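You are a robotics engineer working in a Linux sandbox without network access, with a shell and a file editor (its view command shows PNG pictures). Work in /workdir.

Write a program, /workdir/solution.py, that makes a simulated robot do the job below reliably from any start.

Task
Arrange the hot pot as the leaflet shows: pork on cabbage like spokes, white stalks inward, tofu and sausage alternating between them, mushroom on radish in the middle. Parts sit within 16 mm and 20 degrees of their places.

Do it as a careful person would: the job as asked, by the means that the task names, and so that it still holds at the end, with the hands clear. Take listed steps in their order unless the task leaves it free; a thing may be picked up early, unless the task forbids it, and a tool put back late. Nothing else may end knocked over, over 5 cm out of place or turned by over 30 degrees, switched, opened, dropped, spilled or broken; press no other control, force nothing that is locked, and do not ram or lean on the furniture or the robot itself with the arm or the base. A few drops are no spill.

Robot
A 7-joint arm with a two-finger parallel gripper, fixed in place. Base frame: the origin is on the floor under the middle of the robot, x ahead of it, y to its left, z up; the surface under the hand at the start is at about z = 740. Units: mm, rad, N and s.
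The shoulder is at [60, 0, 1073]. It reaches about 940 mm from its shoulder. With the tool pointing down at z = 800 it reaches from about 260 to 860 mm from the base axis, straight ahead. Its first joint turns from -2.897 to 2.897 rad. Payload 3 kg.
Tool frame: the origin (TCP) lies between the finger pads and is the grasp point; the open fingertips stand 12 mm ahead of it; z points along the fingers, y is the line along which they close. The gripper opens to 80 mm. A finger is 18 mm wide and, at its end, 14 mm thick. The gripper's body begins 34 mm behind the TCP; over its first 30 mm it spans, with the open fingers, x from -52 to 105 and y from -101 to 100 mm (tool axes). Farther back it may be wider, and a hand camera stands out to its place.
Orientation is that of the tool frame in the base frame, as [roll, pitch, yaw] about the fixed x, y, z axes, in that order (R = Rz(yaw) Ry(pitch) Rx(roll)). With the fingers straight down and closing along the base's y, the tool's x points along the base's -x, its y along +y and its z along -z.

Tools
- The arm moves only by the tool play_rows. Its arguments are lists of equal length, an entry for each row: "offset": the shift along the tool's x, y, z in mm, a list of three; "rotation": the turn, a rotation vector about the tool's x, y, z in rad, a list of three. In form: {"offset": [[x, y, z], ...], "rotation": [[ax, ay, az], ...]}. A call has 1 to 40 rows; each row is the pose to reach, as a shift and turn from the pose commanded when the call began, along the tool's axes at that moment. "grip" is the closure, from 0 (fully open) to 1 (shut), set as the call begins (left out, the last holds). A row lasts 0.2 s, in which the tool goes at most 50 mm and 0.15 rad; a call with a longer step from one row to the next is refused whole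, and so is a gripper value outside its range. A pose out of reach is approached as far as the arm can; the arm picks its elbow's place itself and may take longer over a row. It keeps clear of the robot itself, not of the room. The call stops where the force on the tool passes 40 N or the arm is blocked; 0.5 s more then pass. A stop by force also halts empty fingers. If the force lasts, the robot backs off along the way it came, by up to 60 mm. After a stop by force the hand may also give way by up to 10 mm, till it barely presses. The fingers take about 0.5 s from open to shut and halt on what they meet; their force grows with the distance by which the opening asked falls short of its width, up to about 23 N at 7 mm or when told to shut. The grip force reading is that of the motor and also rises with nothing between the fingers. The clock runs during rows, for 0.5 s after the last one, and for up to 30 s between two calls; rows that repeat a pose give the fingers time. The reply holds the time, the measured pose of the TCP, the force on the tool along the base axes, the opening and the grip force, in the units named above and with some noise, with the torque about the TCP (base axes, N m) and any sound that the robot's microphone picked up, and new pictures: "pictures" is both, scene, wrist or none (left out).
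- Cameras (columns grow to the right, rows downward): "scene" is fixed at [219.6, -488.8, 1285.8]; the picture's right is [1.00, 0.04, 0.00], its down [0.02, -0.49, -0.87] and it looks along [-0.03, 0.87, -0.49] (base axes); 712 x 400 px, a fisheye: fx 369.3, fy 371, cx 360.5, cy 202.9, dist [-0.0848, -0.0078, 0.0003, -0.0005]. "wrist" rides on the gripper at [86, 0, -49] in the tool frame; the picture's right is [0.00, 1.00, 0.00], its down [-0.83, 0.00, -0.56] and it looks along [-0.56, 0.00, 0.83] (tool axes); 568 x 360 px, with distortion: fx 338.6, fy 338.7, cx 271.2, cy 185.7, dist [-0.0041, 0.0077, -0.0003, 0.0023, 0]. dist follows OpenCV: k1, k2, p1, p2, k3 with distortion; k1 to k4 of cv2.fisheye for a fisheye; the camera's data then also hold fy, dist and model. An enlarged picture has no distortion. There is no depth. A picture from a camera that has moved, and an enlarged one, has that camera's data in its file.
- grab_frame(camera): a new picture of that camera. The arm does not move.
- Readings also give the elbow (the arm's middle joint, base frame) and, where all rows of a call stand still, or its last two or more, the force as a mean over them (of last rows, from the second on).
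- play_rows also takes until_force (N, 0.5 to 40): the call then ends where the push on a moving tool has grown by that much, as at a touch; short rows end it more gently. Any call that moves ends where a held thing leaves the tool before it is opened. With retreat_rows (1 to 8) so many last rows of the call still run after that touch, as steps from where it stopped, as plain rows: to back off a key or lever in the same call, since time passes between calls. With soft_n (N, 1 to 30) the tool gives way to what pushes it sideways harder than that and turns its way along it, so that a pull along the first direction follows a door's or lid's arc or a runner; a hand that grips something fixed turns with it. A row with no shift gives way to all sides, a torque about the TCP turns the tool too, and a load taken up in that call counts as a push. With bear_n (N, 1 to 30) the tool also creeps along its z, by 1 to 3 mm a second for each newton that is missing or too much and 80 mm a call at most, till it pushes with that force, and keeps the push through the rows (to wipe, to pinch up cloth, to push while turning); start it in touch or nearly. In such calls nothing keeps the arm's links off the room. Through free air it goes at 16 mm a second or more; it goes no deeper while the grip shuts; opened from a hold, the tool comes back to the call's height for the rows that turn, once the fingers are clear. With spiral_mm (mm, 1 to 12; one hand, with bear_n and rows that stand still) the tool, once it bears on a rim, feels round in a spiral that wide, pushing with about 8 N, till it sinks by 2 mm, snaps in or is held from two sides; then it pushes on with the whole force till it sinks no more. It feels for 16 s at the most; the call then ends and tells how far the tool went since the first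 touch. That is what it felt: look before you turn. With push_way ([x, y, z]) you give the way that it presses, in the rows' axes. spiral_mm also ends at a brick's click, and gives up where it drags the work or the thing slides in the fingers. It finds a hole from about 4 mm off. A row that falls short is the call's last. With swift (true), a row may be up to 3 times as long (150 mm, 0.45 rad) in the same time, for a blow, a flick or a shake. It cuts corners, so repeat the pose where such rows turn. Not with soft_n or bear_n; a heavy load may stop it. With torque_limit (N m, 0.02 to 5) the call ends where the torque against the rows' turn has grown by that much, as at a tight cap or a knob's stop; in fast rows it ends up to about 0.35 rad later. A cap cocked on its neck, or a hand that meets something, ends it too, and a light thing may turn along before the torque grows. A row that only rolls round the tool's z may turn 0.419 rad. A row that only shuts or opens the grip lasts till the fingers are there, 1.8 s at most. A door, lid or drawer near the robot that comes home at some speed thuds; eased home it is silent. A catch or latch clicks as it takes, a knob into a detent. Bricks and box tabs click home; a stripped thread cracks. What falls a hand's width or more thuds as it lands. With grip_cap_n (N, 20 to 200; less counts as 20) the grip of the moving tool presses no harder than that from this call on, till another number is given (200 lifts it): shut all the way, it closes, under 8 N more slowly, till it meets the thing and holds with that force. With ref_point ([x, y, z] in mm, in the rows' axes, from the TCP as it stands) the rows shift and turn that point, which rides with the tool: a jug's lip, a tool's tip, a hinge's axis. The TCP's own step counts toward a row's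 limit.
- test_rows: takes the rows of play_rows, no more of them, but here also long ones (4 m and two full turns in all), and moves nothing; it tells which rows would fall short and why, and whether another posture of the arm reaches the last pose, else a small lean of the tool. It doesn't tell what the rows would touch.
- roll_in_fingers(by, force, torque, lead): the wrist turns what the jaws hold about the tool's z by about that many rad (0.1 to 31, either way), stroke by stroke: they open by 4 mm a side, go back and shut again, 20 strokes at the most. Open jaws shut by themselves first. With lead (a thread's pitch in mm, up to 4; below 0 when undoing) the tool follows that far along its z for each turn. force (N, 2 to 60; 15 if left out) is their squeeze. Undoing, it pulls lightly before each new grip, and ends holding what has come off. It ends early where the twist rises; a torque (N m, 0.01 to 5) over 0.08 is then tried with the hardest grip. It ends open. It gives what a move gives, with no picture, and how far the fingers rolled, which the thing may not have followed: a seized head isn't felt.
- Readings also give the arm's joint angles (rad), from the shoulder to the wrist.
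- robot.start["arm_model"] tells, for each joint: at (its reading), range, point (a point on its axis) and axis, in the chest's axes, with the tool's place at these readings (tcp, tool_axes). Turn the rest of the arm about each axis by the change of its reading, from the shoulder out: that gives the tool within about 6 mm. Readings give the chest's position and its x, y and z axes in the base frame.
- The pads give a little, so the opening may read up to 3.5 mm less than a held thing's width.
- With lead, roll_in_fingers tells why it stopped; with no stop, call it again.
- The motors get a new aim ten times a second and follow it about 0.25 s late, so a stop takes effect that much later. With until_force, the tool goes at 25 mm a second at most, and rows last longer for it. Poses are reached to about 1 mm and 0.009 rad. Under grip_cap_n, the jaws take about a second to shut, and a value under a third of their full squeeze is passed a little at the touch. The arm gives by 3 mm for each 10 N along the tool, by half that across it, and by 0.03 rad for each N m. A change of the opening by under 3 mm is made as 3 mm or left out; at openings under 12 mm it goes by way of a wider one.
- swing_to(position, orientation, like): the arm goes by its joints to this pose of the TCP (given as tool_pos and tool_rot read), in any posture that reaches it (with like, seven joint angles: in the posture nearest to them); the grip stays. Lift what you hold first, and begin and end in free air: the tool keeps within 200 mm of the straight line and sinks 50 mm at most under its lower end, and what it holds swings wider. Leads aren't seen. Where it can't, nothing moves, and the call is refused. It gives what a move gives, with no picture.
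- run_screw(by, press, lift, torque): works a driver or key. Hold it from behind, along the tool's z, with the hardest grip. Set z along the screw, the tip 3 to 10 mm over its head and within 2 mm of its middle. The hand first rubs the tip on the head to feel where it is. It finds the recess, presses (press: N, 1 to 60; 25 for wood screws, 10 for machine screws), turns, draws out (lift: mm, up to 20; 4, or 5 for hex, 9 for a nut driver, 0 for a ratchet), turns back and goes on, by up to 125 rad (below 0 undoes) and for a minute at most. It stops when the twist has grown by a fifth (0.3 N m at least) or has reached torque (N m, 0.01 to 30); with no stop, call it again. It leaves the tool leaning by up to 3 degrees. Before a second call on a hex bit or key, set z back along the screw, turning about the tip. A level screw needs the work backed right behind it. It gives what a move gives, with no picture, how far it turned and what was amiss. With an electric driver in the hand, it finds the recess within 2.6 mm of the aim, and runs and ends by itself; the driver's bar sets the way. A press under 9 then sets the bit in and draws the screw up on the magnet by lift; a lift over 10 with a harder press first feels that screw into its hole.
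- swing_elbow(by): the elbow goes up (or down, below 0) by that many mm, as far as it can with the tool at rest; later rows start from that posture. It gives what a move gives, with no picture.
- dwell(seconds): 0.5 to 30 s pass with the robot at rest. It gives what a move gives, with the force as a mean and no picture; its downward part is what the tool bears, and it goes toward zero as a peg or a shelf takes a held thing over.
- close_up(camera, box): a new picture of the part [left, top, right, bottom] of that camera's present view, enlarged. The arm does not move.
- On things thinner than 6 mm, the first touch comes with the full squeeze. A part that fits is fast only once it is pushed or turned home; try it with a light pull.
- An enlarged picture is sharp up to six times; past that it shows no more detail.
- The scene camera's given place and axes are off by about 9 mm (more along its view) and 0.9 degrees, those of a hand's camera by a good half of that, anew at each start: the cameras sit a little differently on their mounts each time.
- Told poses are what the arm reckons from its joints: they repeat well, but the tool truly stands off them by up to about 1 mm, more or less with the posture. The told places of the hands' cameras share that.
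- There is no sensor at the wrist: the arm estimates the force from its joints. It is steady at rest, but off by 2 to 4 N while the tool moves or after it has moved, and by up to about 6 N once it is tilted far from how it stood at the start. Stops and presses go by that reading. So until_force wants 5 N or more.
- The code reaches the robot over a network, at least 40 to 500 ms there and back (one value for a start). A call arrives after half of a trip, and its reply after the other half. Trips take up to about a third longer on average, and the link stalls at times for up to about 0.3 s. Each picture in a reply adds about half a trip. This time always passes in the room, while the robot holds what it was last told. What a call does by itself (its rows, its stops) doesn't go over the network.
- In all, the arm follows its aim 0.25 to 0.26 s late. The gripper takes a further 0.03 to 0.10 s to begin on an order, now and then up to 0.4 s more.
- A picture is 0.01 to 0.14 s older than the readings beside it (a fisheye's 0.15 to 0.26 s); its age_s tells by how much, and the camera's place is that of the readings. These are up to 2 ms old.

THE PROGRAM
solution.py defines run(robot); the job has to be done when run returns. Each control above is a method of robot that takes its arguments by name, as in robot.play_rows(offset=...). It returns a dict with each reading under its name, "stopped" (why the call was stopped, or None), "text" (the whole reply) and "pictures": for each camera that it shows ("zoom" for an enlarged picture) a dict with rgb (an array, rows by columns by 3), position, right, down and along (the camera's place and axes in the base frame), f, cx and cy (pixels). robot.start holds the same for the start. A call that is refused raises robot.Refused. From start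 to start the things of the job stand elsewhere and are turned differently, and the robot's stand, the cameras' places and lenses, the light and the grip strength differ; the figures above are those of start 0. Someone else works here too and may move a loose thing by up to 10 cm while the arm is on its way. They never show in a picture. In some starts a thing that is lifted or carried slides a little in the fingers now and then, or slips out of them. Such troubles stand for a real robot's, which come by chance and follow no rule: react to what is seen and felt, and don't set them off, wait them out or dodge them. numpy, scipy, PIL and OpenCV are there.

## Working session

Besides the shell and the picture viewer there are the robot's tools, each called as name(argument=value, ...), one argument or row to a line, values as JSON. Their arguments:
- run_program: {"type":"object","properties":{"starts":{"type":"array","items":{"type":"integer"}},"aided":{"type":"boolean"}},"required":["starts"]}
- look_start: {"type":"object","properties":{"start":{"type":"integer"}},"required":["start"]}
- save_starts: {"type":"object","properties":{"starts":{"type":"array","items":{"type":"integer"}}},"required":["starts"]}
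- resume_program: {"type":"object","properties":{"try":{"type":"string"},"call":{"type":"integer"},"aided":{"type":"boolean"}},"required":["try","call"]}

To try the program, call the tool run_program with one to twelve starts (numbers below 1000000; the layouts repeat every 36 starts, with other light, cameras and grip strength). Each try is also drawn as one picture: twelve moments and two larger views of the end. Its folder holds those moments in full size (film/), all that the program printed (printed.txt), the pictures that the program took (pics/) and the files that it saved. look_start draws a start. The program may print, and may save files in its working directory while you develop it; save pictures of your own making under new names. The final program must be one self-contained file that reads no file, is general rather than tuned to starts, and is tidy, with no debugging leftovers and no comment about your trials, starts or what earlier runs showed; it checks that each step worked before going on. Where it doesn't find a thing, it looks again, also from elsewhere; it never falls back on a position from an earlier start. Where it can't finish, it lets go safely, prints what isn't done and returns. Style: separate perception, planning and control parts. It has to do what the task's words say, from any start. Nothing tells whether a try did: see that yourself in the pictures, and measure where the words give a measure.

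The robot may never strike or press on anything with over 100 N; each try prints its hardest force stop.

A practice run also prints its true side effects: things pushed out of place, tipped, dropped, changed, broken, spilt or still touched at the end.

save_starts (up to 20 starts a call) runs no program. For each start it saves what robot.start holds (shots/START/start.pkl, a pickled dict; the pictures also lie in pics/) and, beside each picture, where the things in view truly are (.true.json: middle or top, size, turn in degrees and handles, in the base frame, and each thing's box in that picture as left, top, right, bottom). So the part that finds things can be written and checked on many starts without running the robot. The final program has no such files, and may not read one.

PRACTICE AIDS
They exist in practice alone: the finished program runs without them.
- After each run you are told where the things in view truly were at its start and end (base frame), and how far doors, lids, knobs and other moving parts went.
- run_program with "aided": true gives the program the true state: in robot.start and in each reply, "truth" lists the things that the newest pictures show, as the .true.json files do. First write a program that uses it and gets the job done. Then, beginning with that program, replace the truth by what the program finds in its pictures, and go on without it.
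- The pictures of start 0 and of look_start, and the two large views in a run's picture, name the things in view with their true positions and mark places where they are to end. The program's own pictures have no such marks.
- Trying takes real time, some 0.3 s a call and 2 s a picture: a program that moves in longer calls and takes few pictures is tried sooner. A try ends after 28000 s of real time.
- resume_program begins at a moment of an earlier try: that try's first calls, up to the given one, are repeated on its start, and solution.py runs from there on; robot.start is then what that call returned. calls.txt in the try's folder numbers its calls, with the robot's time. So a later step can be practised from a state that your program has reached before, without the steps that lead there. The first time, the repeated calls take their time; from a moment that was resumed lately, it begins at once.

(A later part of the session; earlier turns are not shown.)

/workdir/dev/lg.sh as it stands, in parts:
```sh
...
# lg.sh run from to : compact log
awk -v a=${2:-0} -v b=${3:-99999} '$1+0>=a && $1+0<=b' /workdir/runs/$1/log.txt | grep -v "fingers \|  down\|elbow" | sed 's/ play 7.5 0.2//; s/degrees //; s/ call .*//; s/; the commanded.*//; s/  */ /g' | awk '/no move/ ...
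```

run_program(
  starts=[181,159,144,146,147,150,151,154,155,160,162,163],
  aided=true,
)

```text
start 181: the program ran to its end; ended at 1039 s after 605 calls; force stops 0; side effects: none; picture: runs/037_start181/film.png
truly, at the start (base frame, mm): shallow pot middle [421.0, 356.0, 765.0], turned -45.0 degrees; cabbage stack middle [32.0, 549.0, 758.0], turned 163.0 degrees; pork slice middle [493.0, 65.0, 758.0], turned 21.0 degrees; tofu cube middle [606.0, 214.0, 764.0], turned 9.0 degrees; cabbage stack middle [134.0, 537.0, 760.0], turned 43.0 degrees; pork slice middle [558.0, 6.0, 758.0], turned 87.0 degrees; tofu cube middle [681.0, 153.0, 764.0], turned -38.0 degrees; cabbage stack middle [134.0, 623.0, 760.0], turned 46.0 degrees; pork slice middle [628.0, -91.0, 754.0], turned 7.0 degrees; tofu cube middle [802.0, 90.0, 759.0], turned 64.0 degrees; cabbage stack middle [149.0, 743.0, 757.0], turned 173.0 degrees; pork slice middle [698.0, 91.0, 758.0], turned 42.0 degrees; blood sausage slice middle [806.0, 226.0, 750.0], turned 98.0 degrees; cabbage stack middle [243.0, 571.0, 760.0], turned 112.0 degrees; pork slice middle [637.0, 100.0, 758.0], turned 52.0 degrees; blood sausage slice middle [711.0, 265.0, 756.0], turned 136.0 degrees
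truly, at the end (base frame, mm): shallow pot middle [421.0, 356.0, 765.0], turned -45.0 degrees; cabbage stack middle [443.0, 439.0, 754.0], turned 74.0 degrees; pork slice middle [362.0, 416.0, 768.0], turned 134.0 degrees; tofu cube middle [350.0, 285.0, 758.0], turned 45.0 degrees; cabbage stack middle [398.0, 273.0, 754.0], turned -105.0 degrees; pork slice middle [339.0, 333.0, 768.0], turned -166.0 degrees; tofu cube middle [397.0, 453.0, 758.0], turned 105.0 degrees; cabbage stack middle [504.0, 377.0, 754.0], turned 16.0 degrees; pork slice middle [397.0, 275.0, 768.0], turned -106.0 degrees; tofu cube middle [526.0, 326.0, 758.0], turned -106.0 degrees; cabbage stack middle [362.0, 418.0, 754.0], turned 136.0 degrees; pork slice middle [502.0, 378.0, 768.0], turned 13.0 degrees; blood sausage slice middle [491.0, 426.0, 756.0], turned 140.0 degrees; cabbage stack middle [481.0, 295.0, 754.0], turned -45.0 degrees; pork slice middle [442.0, 437.0, 768.0], turned 73.0 degrees; blood sausage slice middle [326.0, 381.0, 756.0], turned 173.0 degrees
Trying again: a piece of sausage has moved.
The hot pot is arranged.

start 159: the program ran to its end; ended at 1256 s after 739 calls; force stops 0; side effects: none; picture: runs/037_start159/film.png
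truly, at the start (base frame, mm): shallow pot middle [516.0, 383.0, 765.0], turned -44.0 degrees; cabbage stack middle [61.0, 566.0, 756.0], turned 17.0 degrees; pork slice middle [532.0, 82.0, 756.0], turned 114.0 degrees; tofu cube middle [805.0, 24.0, 758.0], turned 63.0 degrees; cabbage stack middle [189.0, 509.0, 760.0], turned 41.0 degrees; pork slice middle [638.0, 48.0, 758.0], turned 46.0 degrees; tofu cube middle [754.0, 163.0, 764.0], turned -43.0 degrees; cabbage stack middle [268.0, 454.0, 760.0], turned 40.0 degrees; pork slice middle [709.0, -65.0, 755.0], turned 125.0 degrees; tofu cube middle [797.0, 126.0, 764.0], turned 69.0 degrees; cabbage stack middle [213.0, 690.0, 760.0], turned 43.0 degrees; pork slice middle [898.0, 137.0, 757.0], turned 129.0 degrees; blood sausage slice middle [708.0, 234.0, 762.0], turned 164.0 degrees; cabbage stack middle [262.0, 619.0, 760.0], turned 109.0 degrees; pork slice middle [657.0, 162.0, 758.0], turned 122.0 degrees; blood sausage slice middle [831.0, 178.0, 762.0], turned 156.0 degrees
truly, at the end (base frame, mm): shallow pot middle [516.0, 383.0, 765.0], turned -44.0 degrees; cabbage stack middle [454.0, 443.0, 754.0], turned 137.0 degrees; pork slice middle [597.0, 410.0, 768.0], turned 14.0 degrees; tofu cube middle [620.0, 358.0, 758.0], turned -104.0 degrees; cabbage stack middle [497.0, 299.0, 754.0], turned -104.0 degrees; pork slice middle [536.0, 466.0, 768.0], turned 75.0 degrees; tofu cube middle [487.0, 480.0, 758.0], turned -163.0 degrees; cabbage stack middle [578.0, 326.0, 754.0], turned -43.0 degrees; pork slice middle [499.0, 302.0, 768.0], turned -105.0 degrees; tofu cube middle [448.0, 310.0, 758.0], turned 47.0 degrees; cabbage stack middle [435.0, 359.0, 754.0], turned -162.0 degrees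; pork slice middle [580.0, 332.0, 768.0], turned -52.0 degrees; blood sausage slice middle [420.0, 407.0, 756.0], turned -166.0 degrees; cabbage stack middle [599.0, 408.0, 754.0], turned 16.0 degrees; pork slice middle [455.0, 441.0, 768.0], turned 136.0 degrees; blood sausage slice middle [544.0, 287.0, 756.0], turned 66.0 degrees
Trying again: the cabbage has slipped out.
Trying again: a piece of cabbage has moved.
The hot pot is arranged.

start 144: the program ran to its end; ended at 4788 s after 2538 calls; force stops 0; side effects: none; picture: runs/037_start144/film.png
truly, at the start (base frame, mm): shallow pot middle [607.0, -99.0, 765.0], turned -90.0 degrees; cabbage stack middle [444.0, 361.0, 755.0], turned 7.0 degrees; pork slice middle [431.0, -374.0, 758.0], turned 25.0 degrees; tofu cube middle [625.0, -350.0, 764.0], turned -84.0 degrees; cabbage stack middle [447.0, 224.0, 760.0], turned 171.0 degrees; pork slice middle [466.0, -432.0, 758.0], turned 4.0 degrees; tofu cube middle [628.0, -424.0, 764.0], turned -85.0 degrees; cabbage stack middle [489.0, 157.0, 760.0], turned 1.0 degrees; pork slice middle [487.0, -521.0, 758.0], turned 93.0 degrees; tofu cube middle [588.0, -515.0, 764.0], turned -7.0 degrees; cabbage stack middle [536.0, 313.0, 760.0], turned 80.0 degrees; pork slice middle [566.0, -354.0, 758.0], turned 94.0 degrees; blood sausage slice middle [779.0, -418.0, 750.0], turned -78.0 degrees; cabbage stack middle [593.0, 240.0, 760.0], turned 4.0 degrees; pork slice middle [559.0, -427.0, 758.0], turned 5.0 degrees; blood sausage slice middle [791.0, -484.0, 750.0], turned 28.0 degrees
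truly, at the end (base frame, mm): shallow pot middle [607.0, -99.0, 765.0], turned -90.0 degrees; cabbage stack middle [660.0, 380.0, 756.0], turned 160.0 degrees; pork slice middle [535.0, -57.0, 768.0], turned 149.0 degrees; tofu cube middle [658.0, -14.0, 758.0], turned -121.0 degrees; cabbage stack middle [608.0, -13.0, 754.0], turned 90.0 degrees; pork slice middle [466.0, -432.0, 758.0], turned 4.0 degrees; tofu cube middle [508.0, -99.0, 758.0], turned 0.0 degrees; cabbage stack middle [533.0, -56.0, 754.0], turned 150.0 degrees; pork slice middle [487.0, -521.0, 758.0], turned 93.0 degrees; tofu cube middle [659.0, -191.0, 758.0], turned 120.0 degrees; cabbage stack middle [521.0, 335.0, 760.0], turned 139.0 degrees; pork slice middle [607.0, -14.0, 768.0], turned 89.0 degrees; blood sausage slice middle [558.0, -12.0, 756.0], turned 3.0 degrees; cabbage stack middle [680.0, -59.0, 754.0], turned 29.0 degrees; pork slice middle [680.0, -58.0, 768.0], turned 28.0 degrees; blood sausage slice middle [718.0, -102.0, 756.0], turned 37.0 degrees
ged by as much as was asked; the commanded pose now lies on the row's line, as far along as the tool got).
Trying again: the hand ended 12 mm short (stopped in row 7: the force on the tool changed by as much as was asked; the commanded pose now lies on the row's line, as far along as the tool got).
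Trying again: the hand ended 9 mm short (stopped in row 8: the force on the tool changed by as much as was asked; the commanded pose now lies on the row's line, as far along as the tool got).
Trying again: the hand ended 11 mm short (stopped in row 7: the force on the tool changed by as much as was asked; the commanded pose now lies on the row's line, as far along as the tool got).
Trying again: the cabbage has slipped out.
Trying again: the hand ended 12 mm short (stopped in row 6: the force on the tool changed by as much as was asked; the commanded pose now lies on the row's line, as far along as the tool got).
Trying again: the hand ended 13 mm short (stopped in row 6: the force on the tool changed by as much as was asked; the commanded pose now lies on the row's line, as far along as the tool got).
Trying again: a piece of mushroom has moved.
Trying again: the hand ended 8 mm short (stopped in row 8: the force on the tool changed by as much as was asked; the commanded pose now lies on the row's line, as far along as the tool got).
Trying again: the hand ended 11 mm short (stopped in row 7: the force on the tool changed by as much as was asked; the commanded pose now lies on the row's line, as far along as the tool got).
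Trying again: the hand ended 11 mm short (stopped in row 7: the force on the tool changed by as much as was asked; the commanded pose now lies on the row's line, as far along as the tool got).
Trying again: the hand ended 11 mm short (stopped in row 6: the force on the tool changed by as much as was asked; the commanded pose now lies on the row's line, as far along as the tool got).
Trying again: the hand ended 11 mm short (stopped in row 7: the force on the tool changed by as much as was asked; the commanded pose now lies on the row's line, as far along as the tool got).
Trying again: the hand ended 12 mm short (stopped in row 7: the force on the tool changed by as much as was asked; the commanded pose now lies on the row's line, as far along as the tool got).
Trying again: a piece of mushroom has moved.
Not done: cabbage at 0 degrees, cabbage at 300 degrees, cabbage at 60 degrees, pork at 60 degrees, pork at 300 degrees, pork at 0 degrees.

start 146: the program ran to its end; ended at 1101 s after 646 calls; force stops 0; side effects: none; picture: runs/037_start146/film.png
truly, at the start (base frame, mm): shallow pot middle [419.0, 431.0, 765.0], turned -45.0 degrees; cabbage stack middle [-7.0, 636.0, 760.0], turned -41.0 degrees; pork slice middle [478.0, 140.0, 757.0], turned 43.0 degrees; tofu cube middle [681.0, 34.0, 758.0], turned 142.0 degrees; cabbage stack middle [112.0, 590.0, 760.0], turned 43.0 degrees; pork slice middle [601.0, 69.0, 758.0], turned 76.0 degrees; tofu cube middle [687.0, 231.0, 764.0], turned -43.0 degrees; cabbage stack middle [136.0, 488.0, 759.0], turned -176.0 degrees; pork slice middle [625.0, -18.0, 746.0], turned 161.0 degrees; tofu cube middle [739.0, 179.0, 764.0], turned -47.0 degrees; cabbage stack middle [119.0, 789.0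, 757.0], turned -93.0 degrees; pork slice middle [576.0, 255.0, 758.0], turned 142.0 degrees; blood sausage slice middle [721.0, 315.0, 762.0], turned -91.0 degrees; cabbage stack middle [80.0, 683.0, 760.0], turned 136.0 degrees; pork slice middle [829.0, 211.0, 758.0], turned -94.0 degrees; blood sausage slice middle [758.0, 240.0, 762.0], turned 37.0 degrees
truly, at the end (base frame, mm): shallow pot middle [419.0, 431.0, 765.0], turned -45.0 degrees; cabbage stack middle [359.0, 491.0, 754.0], turned 139.0 degrees; pork slice middle [337.0, 409.0, 768.0], turned -167.0 degrees; tofu cube middle [526.0, 404.0, 758.0], turned -16.0 degrees; cabbage stack middle [396.0, 348.0, 754.0], turned -104.0 degrees; pork slice middle [359.0, 490.0, 768.0], turned 134.0 degrees; tofu cube middle [395.0, 528.0, 758.0], turned 15.0 degrees; cabbage stack middle [501.0, 453.0, 754.0], turned 14.0 degrees; pork slice middle [398.0, 349.0, 768.0], turned -107.0 degrees; tofu cube middle [347.0, 361.0, 758.0], turned 135.0 degrees; cabbage stack middle [441.0, 511.0, 754.0], turned 74.0 degrees; pork slice middle [477.0, 372.0, 768.0], turned -49.0 degrees; blood sausage slice middle [323.0, 457.0, 756.0], turned 174.0 degrees; cabbage stack middle [336.0, 409.0, 754.0], turned -165.0 degrees; pork slice middle [500.0, 454.0, 768.0], turned 13.0 degrees; blood sausage slice middle [489.0, 500.0, 756.0], turned 54.0 degrees
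The hot pot is arranged.

start 147: the program ran to its end; ended at 1115 s after 633 calls; force stops 0; side effects: none; picture: runs/037_start147/film.png
truly, at the start (base frame, mm): shallow pot middle [452.0, -89.0, 765.0], turned -90.0 degrees; cabbage stack middle [320.0, 362.0, 760.0], turned 20.0 degrees; pork slice middle [276.0, -327.0, 754.0], turned -50.0 degrees; tofu cube middle [292.0, -571.0, 756.0], turned 85.0 degrees; cabbage stack middle [345.0, 261.0, 760.0], turned -27.0 degrees; pork slice middle [298.0, -423.0, 758.0], turned 52.0 degrees; tofu cube middle [510.0, -401.0, 764.0], turned -171.0 degrees; cabbage stack middle [329.0, 176.0, 760.0], turned -6.0 degrees; pork slice middle [392.0, -526.0, 758.0], turned -136.0 degrees; tofu cube middle [565.0, -556.0, 759.0], turned 163.0 degrees; cabbage stack middle [436.0, 353.0, 760.0], turned -47.0 degrees; pork slice middle [430.0, -348.0, 758.0], turned 1.0 degrees; blood sausage slice middle [650.0, -457.0, 750.0], turned -103.0 degrees; cabbage stack middle [443.0, 244.0, 760.0], turned -4.0 degrees; pork slice middle [426.0, -411.0, 758.0], turned -7.0 degrees; blood sausage slice middle [626.0, -517.0, 750.0], turned 149.0 degrees
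truly, at the end (base frame, mm): shallow pot middle [452.0, -89.0, 765.0], turned -90.0 degrees; cabbage stack middle [453.0, -4.0, 754.0], turned 89.0 degrees; pork slice middle [525.0, -133.0, 768.0], turned -32.0 degrees; tofu cube middle [506.0, -187.0, 758.0], turned -59.0 degrees; cabbage stack middle [379.0, -47.0, 754.0], turned 148.0 degrees; pork slice middle [381.0, -48.0, 768.0], turned 149.0 degrees; tofu cube middle [503.0, -4.0, 758.0], turned -31.0 degrees; cabbage stack middle [378.0, -132.0, 754.0], turned -149.0 degrees; pork slice middle [379.0, -131.0, 768.0], turned -149.0 degrees; tofu cube middle [352.0, -89.0, 758.0], turned -1.0 degrees; cabbage stack middle [526.0, -48.0, 754.0], turned 30.0 degrees; pork slice middle [452.0, -6.0, 768.0], turned 88.0 degrees; blood sausage slice middle [404.0, -4.0, 756.0], turned 3.0 degrees; cabbage stack middle [526.0, -133.0, 754.0], turned -30.0 degrees; pork slice middle [526.0, -47.0, 768.0], turned 27.0 degrees; blood sausage slice middle [552.0, -91.0, 756.0], turned -119.0 degrees
The hot pot is arranged.

start 150: the program ran to its end; ended at 1322 s after 660 calls; force stops 0; side effects: none; picture: runs/037_start150/film.png
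truly, at the start (base frame, mm): shallow pot middle [451.0, -242.0, 765.0], turned -90.0 degrees; cabbage stack middle [326.0, 214.0, 760.0], turned -108.0 degrees; pork slice middle [306.0, -505.0, 758.0], turned -82.0 degrees; tofu cube middle [366.0, -704.0, 759.0], turned -136.0 degrees; cabbage stack middle [337.0, 117.0, 760.0], turned 2.0 degrees; pork slice middle [358.0, -625.0, 758.0], turned -101.0 degrees; tofu cube middle [499.0, -572.0, 764.0], turned -88.0 degrees; cabbage stack middle [337.0, 27.0, 760.0], turned 101.0 degrees; pork slice middle [286.0, -635.0, 757.0], turned -173.0 degrees; tofu cube middle [499.0, -720.0, 756.0], turned -176.0 degrees; cabbage stack middle [439.0, 202.0, 760.0], turned 8.0 degrees; pork slice middle [390.0, -511.0, 758.0], turned -145.0 degrees; cabbage stack middle [447.0, 128.0, 760.0], turned 5.0 degrees; pork slice middle [430.0, -572.0, 758.0], turned 2.0 degrees; blood sausage slice middle [580.0, -538.0, 762.0], turned 173.0 degrees; cabbage stack middle [454.0, 55.0, 760.0], turned 7.0 degrees
truly, at the end (base frame, mm): shallow pot middle [451.0, -242.0, 765.0], turned -90.0 degrees; cabbage stack middle [451.0, -156.0, 754.0], turned 90.0 degrees; pork slice middle [377.0, -200.0, 768.0], turned 151.0 degrees; tofu cube middle [341.0, -241.0, 758.0], turned -89.0 degrees; cabbage stack middle [376.0, -199.0, 754.0], turned 150.0 degrees; pork slice middle [377.0, -283.0, 768.0], turned -152.0 degrees; tofu cube middle [501.0, -154.0, 758.0], turned -121.0 degrees; cabbage stack middle [450.0, -327.0, 754.0], turned -88.0 degrees; pork slice middle [451.0, -326.0, 768.0], turned -91.0 degrees; tofu cube middle [504.0, -334.0, 758.0], turned -151.0 degrees; cabbage stack middle [526.0, -200.0, 754.0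], turned 33.0 degrees; pork slice middle [523.0, -199.0, 768.0], turned 28.0 degrees; cabbage stack middle [524.0, -285.0, 754.0], turned -30.0 degrees; pork slice middle [524.0, -284.0, 768.0], turned -32.0 degrees; blood sausage slice middle [550.0, -242.0, 756.0], turned -28.0 degrees; cabbage stack middle [376.0, -285.0, 754.0], turned -150.0 degrees
Trying again: the fingers closed on no cabbage.
The hot pot is arranged.

start 151: the program ran to its end; ended at 1012 s after 584 calls; force stops 0; side effects: none; picture: runs/037_start151/film.png
truly, at the start (base frame, mm): shallow pot middle [519.0, 326.0, 765.0], turned -44.0 degrees; cabbage stack middle [115.0, 560.0, 757.0], turned 17.0 degrees; pork slice middle [605.0, 64.0, 758.0], turned 123.0 degrees; tofu cube middle [748.0, 175.0, 764.0], turned -43.0 degrees; cabbage stack middle [167.0, 470.0, 760.0], turned -26.0 degrees; pork slice middle [655.0, -4.0, 758.0], turned -72.0 degrees; tofu cube middle [799.0, 122.0, 764.0], turned -44.0 degrees; cabbage stack middle [270.0, 431.0, 760.0], turned 42.0 degrees; pork slice middle [701.0, -91.0, 755.0], turned -25.0 degrees; tofu cube middle [822.0, -42.0, 758.0], turned -146.0 degrees; cabbage stack middle [237.0, 633.0, 760.0], turned 101.0 degrees; pork slice middle [681.0, 123.0, 758.0], turned -51.0 degrees; blood sausage slice middle [916.0, 226.0, 750.0], turned 1.0 degrees; cabbage stack middle [296.0, 561.0, 760.0], turned 44.0 degrees; pork slice middle [749.0, 74.0, 758.0], turned 45.0 degrees; blood sausage slice middle [922.0, 121.0, 762.0], turned 101.0 degrees
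truly, at the end (base frame, mm): shallow pot middle [519.0, 326.0, 765.0], turned -44.0 degrees; cabbage stack middle [457.0, 386.0, 754.0], turned 137.0 degrees; pork slice middle [538.0, 408.0, 768.0], turned 76.0 degrees; tofu cube middle [491.0, 422.0, 758.0], turned -163.0 degrees; cabbage stack middle [435.0, 303.0, 754.0], turned -161.0 degrees; pork slice middle [437.0, 303.0, 768.0], turned -166.0 degrees; tofu cube middle [449.0, 254.0, 758.0], turned -134.0 degrees; cabbage stack middle [497.0, 242.0, 754.0], turned -105.0 degrees; pork slice middle [579.0, 268.0, 768.0], turned -45.0 degrees; tofu cube middle [623.0, 301.0, 758.0], turned 76.0 degrees; cabbage stack middle [539.0, 410.0, 754.0], turned 77.0 degrees; pork slice middle [459.0, 385.0, 768.0], turned 132.0 degrees; blood sausage slice middle [586.0, 408.0, 756.0], turned 31.0 degrees; cabbage stack middle [602.0, 349.0, 754.0], turned 20.0 degrees; pork slice middle [600.0, 350.0, 768.0], turned 15.0 degrees; blood sausage slice middle [546.0, 230.0, 756.0], turned -37.0 degrees
The hot pot is arranged.

start 154: the program ran to its end; ended at 1252 s after 597 calls; force stops 0; side effects: none; picture: runs/037_start154/film.png
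truly, at the start (base frame, mm): shallow pot middle [419.0, 289.0, 765.0], turned -45.0 degrees; cabbage stack middle [10.0, 527.0, 760.0], turned -81.0 degrees; pork slice middle [765.0, -20.0, 754.0], turned -100.0 degrees; tofu cube middle [531.0, 40.0, 764.0], turned -119.0 degrees; cabbage stack middle [104.0, 474.0, 760.0], turned 37.0 degrees; pork slice middle [498.0, -27.0, 754.0], turned -53.0 degrees; tofu cube middle [660.0, 115.0, 764.0], turned 171.0 degrees; cabbage stack middle [154.0, 400.0, 760.0], turned -164.0 degrees; pork slice middle [577.0, -85.0, 758.0], turned 149.0 degrees; tofu cube middle [685.0, -103.0, 758.0], turned 55.0 degrees; cabbage stack middle [177.0, 573.0, 760.0], turned 113.0 degrees; pork slice middle [573.0, 107.0, 758.0], turned 113.0 degrees; blood sausage slice middle [660.0, 214.0, 762.0], turned -43.0 degrees; cabbage stack middle [164.0, 697.0, 757.0], turned -41.0 degrees; pork slice middle [638.0, 41.0, 758.0], turned 47.0 degrees; blood sausage slice middle [755.0, 238.0, 750.0], turned -50.0 degrees
truly, at the end (base frame, mm): shallow pot middle [419.0, 289.0, 765.0], turned -45.0 degrees; cabbage stack middle [441.0, 372.0, 754.0], turned 75.0 degrees; pork slice middle [478.0, 230.0, 768.0], turned -47.0 degrees; tofu cube middle [394.0, 386.0, 758.0], turned 105.0 degrees; cabbage stack middle [336.0, 266.0, 754.0], turned -164.0 degrees; pork slice middle [396.0, 208.0, 768.0], turned -107.0 degrees; tofu cube middle [349.0, 218.0, 758.0], turned -135.0 degrees; cabbage stack middle [397.0, 205.0, 754.0], turned -106.0 degrees; pork slice middle [338.0, 266.0, 768.0], turned -167.0 degrees; tofu cube middle [524.0, 260.0, 758.0], turned -104.0 degrees; cabbage stack middle [501.0, 311.0, 754.0], turned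 14.0 degrees; pork slice middle [360.0, 347.0, 768.0], turned 135.0 degrees; blood sausage slice middle [323.0, 315.0, 756.0], turned -116.0 degrees; cabbage stack middle [361.0, 347.0, 754.0], turned 138.0 degrees; pork slice middle [440.0, 370.0, 768.0], turned 74.0 degrees; blood sausage slice middle [489.0, 359.0, 756.0], turned -24.0 degrees
The hot pot is arranged.

start 155: the program ran to its end; ended at 1102 s after 589 calls; force stops 0; side effects: none; picture: runs/037_start155/film.png
truly, at the start (base frame, mm): shallow pot middle [487.0, 421.0, 765.0], turned -45.0 degrees; cabbage stack middle [77.0, 660.0, 760.0], turned 7.0 degrees; pork slice middle [502.0, 110.0, 756.0], turned 13.0 degrees; tofu cube middle [679.0, -35.0, 758.0], turned -144.0 degrees; cabbage stack middle [133.0, 556.0, 760.0], turned 38.0 degrees; pork slice middle [563.0, 43.0, 753.0], turned 145.0 degrees; tofu cube middle [852.0, 134.0, 758.0], turned -101.0 degrees; cabbage stack middle [154.0, 462.0, 760.0], turned -26.0 degrees; pork slice middle [659.0, 28.0, 758.0], turned 41.0 degrees; tofu cube middle [623.0, 98.0, 764.0], turned 73.0 degrees; cabbage stack middle [210.0, 780.0, 760.0], turned -163.0 degrees; pork slice middle [672.0, 224.0, 758.0], turned -135.0 degrees; blood sausage slice middle [899.0, 234.0, 750.0], turned 144.0 degrees; cabbage stack middle [189.0, 640.0, 760.0], turned 27.0 degrees; pork slice middle [743.0, 189.0, 758.0], turned -75.0 degrees; blood sausage slice middle [751.0, 337.0, 750.0], turned -16.0 degrees
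truly, at the end (base frame, mm): shallow pot middle [487.0, 421.0, 765.0], turned -45.0 degrees; cabbage stack middle [426.0, 482.0, 754.0], turned 135.0 degrees; pork slice middle [407.0, 401.0, 768.0], turned -167.0 degrees; tofu cube middle [591.0, 395.0, 758.0], turned 73.0 degrees; cabbage stack middle [405.0, 400.0, 754.0], turned -165.0 degrees; pork slice middle [548.0, 365.0, 768.0], turned -50.0 degrees; tofu cube middle [418.0, 351.0, 758.0], turned -135.0 degrees; cabbage stack middle [465.0, 339.0, 754.0], turned -105.0 degrees; pork slice middle [465.0, 341.0, 768.0], turned -107.0 degrees; tofu cube middle [462.0, 519.0, 758.0], turned -75.0 degrees; cabbage stack middle [510.0, 505.0, 754.0], turned 75.0 degrees; pork slice middle [426.0, 482.0, 768.0], turned 134.0 degrees; blood sausage slice middle [511.0, 324.0, 756.0], turned 127.0 degrees; cabbage stack middle [571.0, 444.0, 754.0], turned 16.0 degrees; pork slice middle [510.0, 504.0, 768.0], turned 74.0 degrees; blood sausage slice middle [392.0, 447.0, 756.0], turned 37.0 degrees
The hot pot is arranged.

start 160: the program ran to its end; ended at 1193 s after 616 calls; force stops 0; side effects: none; picture: runs/037_start160/film.png
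truly, at the start (base frame, mm): shallow pot middle [451.0, -242.0, 765.0], turned -90.0 degrees; cabbage stack middle [287.0, 219.0, 760.0], turned 53.0 degrees; pork slice middle [437.0, -576.0, 758.0], turned -7.0 degrees; tofu cube middle [462.0, -460.0, 764.0], turned 109.0 degrees; cabbage stack middle [330.0, 108.0, 760.0], turned -8.0 degrees; pork slice middle [295.0, -532.0, 758.0], turned 55.0 degrees; tofu cube middle [281.0, -704.0, 752.0], turned -30.0 degrees; cabbage stack middle [275.0, 21.0, 760.0], turned -20.0 degrees; pork slice middle [336.0, -646.0, 758.0], turned -4.0 degrees; tofu cube middle [362.0, -567.0, 764.0], turned -150.0 degrees; cabbage stack middle [579.0, 225.0, 757.0], turned -82.0 degrees; pork slice middle [419.0, -513.0, 758.0], turned 174.0 degrees; blood sausage slice middle [600.0, -467.0, 758.0], turned 50.0 degrees; cabbage stack middle [440.0, 101.0, 760.0], turned -5.0 degrees; pork slice middle [357.0, -707.0, 753.0], turned 164.0 degrees; blood sausage slice middle [615.0, -643.0, 750.0], turned -27.0 degrees
truly, at the end (base frame, mm): shallow pot middle [451.0, -242.0, 765.0], turned -90.0 degrees; cabbage stack middle [524.0, -199.0, 754.0], turned 30.0 degrees; pork slice middle [524.0, -200.0, 768.0], turned 29.0 degrees; tofu cube middle [500.0, -155.0, 758.0], turned 150.0 degrees; cabbage stack middle [376.0, -198.0, 754.0], turned 150.0 degrees; pork slice middle [378.0, -198.0, 768.0], turned 148.0 degrees; tofu cube middle [503.0, -327.0, 758.0], turned 119.0 degrees; cabbage stack middle [374.0, -285.0, 754.0], turned -149.0 degrees; pork slice middle [377.0, -284.0, 768.0], turned -153.0 degrees; tofu cube middle [351.0, -239.0, 758.0], turned 180.0 degrees; cabbage stack middle [451.0, -156.0, 754.0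], turned 90.0 degrees; pork slice middle [451.0, -157.0, 768.0], turned 89.0 degrees; blood sausage slice middle [395.0, -328.0, 756.0], turned -27.0 degrees; cabbage stack middle [524.0, -284.0, 754.0], turned -30.0 degrees; pork slice middle [452.0, -325.0, 768.0], turned -92.0 degrees; blood sausage slice middle [552.0, -244.0, 756.0], turned 66.0 degrees
The hot pot is arranged.

start 162: the program ran to its end; ended at 1060 s after 594 calls; force stops 0; side effects: none; picture: runs/037_start162/film.png
truly, at the start (base frame, mm): shallow pot middle [384.0, 325.0, 765.0], turned -45.0 degrees; cabbage stack middle [-13.0, 566.0, 760.0], turned 153.0 degrees; pork slice middle [474.0, 62.0, 758.0], turned 126.0 degrees; tofu cube middle [578.0, 206.0, 764.0], turned 161.0 degrees; cabbage stack middle [47.0, 442.0, 760.0], turned -134.0 degrees; pork slice middle [536.0, 10.0, 758.0], turned 46.0 degrees; tofu cube middle [651.0, 125.0, 764.0], turned -43.0 degrees; cabbage stack middle [118.0, 417.0, 760.0], turned 30.0 degrees; pork slice middle [634.0, -63.0, 757.0], turned -51.0 degrees; cabbage stack middle [82.0, 659.0, 760.0], turned -40.0 degrees; pork slice middle [524.0, 121.0, 758.0], turned -88.0 degrees; blood sausage slice middle [661.0, 265.0, 756.0], turned -176.0 degrees; cabbage stack middle [139.0, 562.0, 760.0], turned 45.0 degrees; pork slice middle [574.0, -79.0, 758.0], turned 131.0 degrees; blood sausage slice middle [735.0, 233.0, 750.0], turned -170.0 degrees; cabbage stack middle [224.0, 520.0, 760.0], turned -68.0 degrees
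truly, at the end (base frame, mm): shallow pot middle [384.0, 325.0, 765.0], turned -45.0 degrees; cabbage stack middle [406.0, 408.0, 754.0], turned 75.0 degrees; pork slice middle [406.0, 408.0, 768.0], turned 74.0 degrees; tofu cube middle [358.0, 423.0, 758.0], turned -164.0 degrees; cabbage stack middle [299.0, 303.0, 754.0], turned -166.0 degrees; pork slice middle [301.0, 304.0, 768.0], turned -165.0 degrees; tofu cube middle [312.0, 254.0, 758.0], turned -45.0 degrees; cabbage stack middle [360.0, 242.0, 754.0], turned -104.0 degrees; pork slice middle [441.0, 267.0, 768.0], turned -47.0 degrees; tofu cube middle [479.0, 299.0, 758.0], turned 163.0 degrees; cabbage stack middle [323.0, 386.0, 754.0], turned 140.0 degrees; pork slice middle [323.0, 386.0, 768.0], turned 133.0 degrees; blood sausage slice middle [453.0, 396.0, 756.0], turned -123.0 degrees; cabbage stack middle [467.0, 347.0, 754.0], turned 16.0 degrees; pork slice middle [361.0, 244.0, 768.0], turned -106.0 degrees; blood sausage slice middle [287.0, 351.0, 756.0], turned -101.0 degrees
The hot pot is arranged.

start 163: the program ran to its end; ended at 1261 s after 663 calls; force stops 0; side effects: none; picture: runs/037_start163/film.png
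truly, at the start (base frame, mm): shallow pot middle [469.0, 348.0, 765.0], turned -47.0 degrees; cabbage stack middle [43.0, 499.0, 760.0], turned -151.0 degrees; pork slice middle [519.0, 44.0, 758.0], turned -118.0 degrees; tofu cube middle [648.0, 216.0, 764.0], turned 43.0 degrees; cabbage stack middle [141.0, 483.0, 760.0], turned 42.0 degrees; pork slice middle [590.0, -23.0, 758.0], turned 122.0 degrees; tofu cube middle [830.0, 48.0, 760.0], turned -101.0 degrees; cabbage stack middle [195.0, 432.0, 760.0], turned 43.0 degrees; pork slice middle [651.0, -92.0, 758.0], turned 112.0 degrees; tofu cube middle [774.0, 73.0, 764.0], turned -47.0 degrees; cabbage stack middle [141.0, 614.0, 760.0], turned 151.0 degrees; pork slice middle [628.0, 115.0, 758.0], turned -155.0 degrees; blood sausage slice middle [857.0, 214.0, 750.0], turned 147.0 degrees; cabbage stack middle [217.0, 562.0, 760.0], turned 46.0 degrees; pork slice middle [682.0, -11.0, 758.0], turned -92.0 degrees; blood sausage slice middle [829.0, 185.0, 756.0], turned -41.0 degrees
truly, at the end (base frame, mm): shallow pot middle [469.0, 348.0, 765.0], turned -47.0 degrees; cabbage stack middle [412.0, 410.0, 754.0], turned 132.0 degrees; pork slice middle [412.0, 411.0, 768.0], turned 131.0 degrees; tofu cube middle [448.0, 445.0, 758.0], turned 102.0 degrees; cabbage stack middle [389.0, 329.0, 754.0], turned -163.0 degrees; pork slice middle [387.0, 328.0, 768.0], turned -169.0 degrees; tofu cube middle [563.0, 317.0, 758.0], turned 161.0 degrees; cabbage stack middle [442.0, 266.0, 754.0], turned -103.0 degrees; pork slice middle [442.0, 268.0, 768.0], turned -110.0 degrees; tofu cube middle [395.0, 282.0, 758.0], turned 133.0 degrees; cabbage stack middle [495.0, 430.0, 754.0], turned 77.0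 degrees; pork slice middle [494.0, 429.0, 768.0], turned 71.0 degrees; blood sausage slice middle [544.0, 416.0, 756.0], turned -134.0 degrees; cabbage stack middle [547.0, 367.0, 754.0], turned 17.0 degrees; pork slice middle [549.0, 367.0, 768.0], turned 5.0 degrees; blood sausage slice middle [492.0, 246.0, 756.0], turned -179.0 degrees
Trying again: a piece of cabbage has moved.
Trying again: the cabbage has slipped out.
Trying again: the pork has slipped out.
The hot pot is arranged.
```

```bash
cd /workdir; head -c 1500 runs/037_start144/log.txt; echo; sed -n 2,75p runs/037_start144/log.txt | sed 's/  */ /g; s/; the commanded.*//; s/the force on the tool changed by as much as was asked/FORCE/' | cut -c1-170
```

```text
  42.1 bearings [ 3.7 -2.3  0.8] [-0.1 -0.1 -0.2] [607.2 -99.7] -90.3 cab(536,314,763 y80 t4 q1.08) cab(601,166,761 y6 t2 q1.05) cab(595,240,761 y3 t2 q1.03) cab(491,157,761 y1 t1 q1.02) cab(446,224,756 y171 t27 q0.98) cab(446,363,748 y6 t0 q0.97) por(489,-522,758 y96 t0 q0.96) por(537,-515,758 y-86 t0 q0.93) por(560,-428,758 y4 t0 q0.89) por(567,-354,758 y95 t0 q0.87) por(465,-434,758 y5 t0 q0.84) por(430,-375,758 y26 t0 q0.76) rad(796,279,749 y124 t0 q0.71) mus(682,269,749 y57 t0 q0.49) tof(588,-516,764 y84 t0 q1.00) tof(625,-350,764 y6 t0 q0.93) tof(628,-425,764 y3 t0 q0.91) sau(713,-528,769 y33 t44 q0.67) sau(791,-485,750 y-128 t0 q0.57) sau(779,-419,750 y-91 t0 q0.54)
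  42.1 FILL radish in the middle try 0 call 24 cpu 38
  79.3   look [11, 12] *rad(795,279,749 y18 t0 q0.87)d1
  79.3   no move rad(795,279,749 y18 t0 q0.87) play 7.5 0.2
  88.5 FILL radish in the middle try 1 call 32 cpu 44
  96.1   look [13, 14] *rad(795,279,749 y-134 t0 q0.81)d0
  96.1   no move rad(795,279,749 y-134 t0 q0.81) play 7.5 0.2
  96.1   move ASIDE g [0.6 0.2 7.7] op 72 lean 15/10 tw -0.1/-1.5 to [639.4 -67.9 764.5] r 786
 114.6   down [ 0.4 -0.6  0. ] F [0.1, 0.4, 0.6] grip 71.8 0.0 q3 0.3
 115.4   fingers 51.5 -> 54.0 10.2N
 127.1   down [ 0.6 -0.6 -0.6] F [1.8, -0.2, -0.5] grip 54.0 10.8 q3 -0.3
 128.1   fingers 62.5 -> 61.9 0.1N
 136.2   look [17, 18] *rad(639,-69,757 y-122 t0 q0.82)d7
 136.2 FILL radish in the middle try 2 call 59 cpu 55
 143.2   look [19, 20] *rad(639,-69,757 y-119 t0 q0.
 42.1 FILL radish in the middle try 0 call 24 cpu 38
 79.3 look [11, 12] *rad(795,279,749 y18 t0 q0.87)d1
 79.3 no move rad(795,279,749 y18 t0 q0.87) play 7.5 0.2
 88.5 FILL radish in the middle try 1 call 32 cpu 44
 96.1 look [13, 14] *rad(795,279,749 y-134 t0 q0.81)d0
 96.1 no move rad(795,279,749 y-134 t0 q0.81) play 7.5 0.2
 96.1 move ASIDE g [0.6 0.2 7.7] op 72 lean 15/10 tw -0.1/-1.5 to [639.4 -67.9 764.5] r 786
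 114.6 down [ 0.4 -0.6 0. ] F [0.1, 0.4, 0.6] grip 71.8 0.0 q3 0.3
 115.4 fingers 51.5 -> 54.0 10.2N
 127.1 down [ 0.6 -0.6 -0.6] F [1.8, -0.2, -0.5] grip 54.0 10.8 q3 -0.3
 128.1 fingers 62.5 -> 61.9 0.1N
 136.2 look [17, 18] *rad(639,-69,757 y-122 t0 q0.82)d7
 136.2 FILL radish in the middle try 2 call 59 cpu 55
 143.2 look [19, 20] *rad(639,-69,757 y-119 t0 q0.76)d0
 143.2 no move rad(639,-69,757 y-119 t0 q0.76) play 7.5 0.2
 150.9 FILL radish in the middle try 3 call 67 cpu 60
 157.9 look [21, 22] +rad(639,-69,757 y177 t0 q0.64) -rad(639,-69,757 y-119 t0 q0.76)
 157.9 FILL radish in the middle try 4 call 73 cpu 64
 168.0 look [23, 24] -rad(639,-69,757 y177 t0 q0.64)
 168.0 SEARCH ['radish']
 183.0 look [25, 26]
 196.8 look [27, 28] +rad(637,-69,761 y-158 t0 q0.55)
 196.8 FILL radish in the middle try 5 call 91 cpu 83
 206.0 look [29, 30] *rad(639,-69,757 y125 t0 q0.72)d5
 206.0 no move rad(639,-69,757 y125 t0 q0.72) play 7.5 0.2
 213.6 FILL radish in the middle try 6 call 99 cpu 89
 220.4 look [31, 32] -rad(639,-69,757 y125 t0 q0.72)
 220.4 SEARCH ['radish']
 235.6 look [33, 34] +rad(638,-69,761 y130 t0 q0.57)
 235.6 FILL radish in the middle try 7 call 111 cpu 103
 246.9 look [35, 36] *rad(639,-69,757 y83 t0 q0.68)d5
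 246.9 no move rad(639,-69,757 y83 t0 q0.68) play 7.5 0.2
 257.9 FILL radish in the middle try 8 call 119 cpu 111
 264.7 look [37, 38] *rad(639,-69,757 y56 t0 q0.72)d0
 264.7 no move rad(639,-69,757 y56 t0 q0.72) play 7.5 0.2
 264.7 move ASIDE g [ 0. 0. 10.5] op 72 lean 0/0 tw 1.1/0.2 to [607.2 -99.7 762. ] r 583
 282.7 down [-0.2 -0.7 0.6] F [-0.6, -0.4, -0.5] grip 71.8 0.1 q3 0.2
 283.9 fingers 51.5 -> 53.6 8.9N
 293.5 down [-0.4 -0.7 -0.6] F [-0.1, -0.2, -0.4] grip 53.6 9.2 q3 0.0
 294.4 fingers 62.5 -> 62.3 0.0N
 302.1 look [41, 42] *rad(607,-100,757 y-4 t0 q0.77)d4
 302.1 FILL cabbage at 0 degrees try 0 call 146 cpu 123
 309.7 look [43, 44] *cab(599,165,762 y4 t14 q1.08)d1 ~cab(593,243,758 y-2 t48 q1.05)d4
 309.7 no move cab(599,165,762 y4 t14 q1.08) play 7.5 0.2
 318.8 FILL cabbage at 0 degrees try 1 call 154 cpu 130
 326.3 look [45, 46] ~cab(599,167,760 y9 t32 q0.90)d2 *cab(490,157,761 y0 t3 q1.09)d1 ~cab(447,225,759 y170 t37 q0.95)d4
 326.3 no move cab(490,157,761 y0 t3 q1.09) play 7.5 0.2
 338.3 FILL cabbage at 0 degrees try 2 call 162 cpu 138
 346.3 look [47, 48] *cab(536,314,761 y79 t0 q1.08)d3 ~cab(593,240,761 y4 t1 q1.14)d4 ~cab(443,363,753 y4 t19 q0.90)d6
 346.3 no move cab(536,314,761 y79 t0 q1.08) play 7.5 0.2
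 359.5 FILL cabbage at 0 degrees try 3 call 170 cpu 148
 366.9 look [49, 50] *cab(594,239,761 y3 t13 q1.06)d1 ~mus(674,268,763 y-59 t12 q0.74)d16
 366.9 no move cab(594,239,761 y3 t13 q1.06) play 7.5 0.2
 381.1 FILL cabbage at 0 degrees try 4 call 178 cpu 158
 389.1 look [51, 52] *cab(446,224,761 y171 t1 q1.13)d3
 389.1 no move cab(446,224,761 y171 t1 q1.13) play 7.5 0.2
 402.8 FILL cabbage at 0 degrees try 5 call 186 cpu 168
 410.7 look [53, 54] *cab(444,362,754 y4 t20 q0.94)d2
 410.7 no move cab(444,362,754 y4 t20 q0.94) play 7.5 0.2
 423.6 FILL cabbage at 0 degrees try 6 call 194 cpu 177
 431.3 look [55, 56] *cab(490,157,761 y1 t3 q1.08)d1
 431.3 no move cab(490,157,761 y1 t3 q1.08) play 7.5 0.2
 431.3 move ASIDE g [9. 0. 7.] op 58 lean 3/0 tw -1.1/1.6 to [480.4 109. 749. ] r 467
 455.6 down [0.1 0.5 0.4] F [0.8, 0.6, -0.4] grip 58.1 0.0 q3 0.3
 457.3 fingers 35.6 -> 38.8 11.4N
 465.1 IN HAND 58 [-2.9 -0.7 4.9] 11.3
 469.1 STOPPED stopped in row 8: FORCE
 471.3 down [-0.2 0.2 6.5] F [0.8, -1.0, 0.7] grip 38.8 11.4 q3 0.4
 472.3 fingers 48.5 -> 48.6 0.2N
 480.4 look [59, 60] *cab(482,106,757 y148 t21 q1.06)d7
 480.4 FILL cabbage at 0 degrees try 7 call 225 cpu 193
 488.6 look [61, 62] *cab(483,106,757 y148 t21 q1.09)d0
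 488.6 no move cab(483,106,757 y148 t21 q1.09) play 7.5 0.2
 497.8 FILL cabbage at 0 degrees try 8 call 233 cpu 199
```

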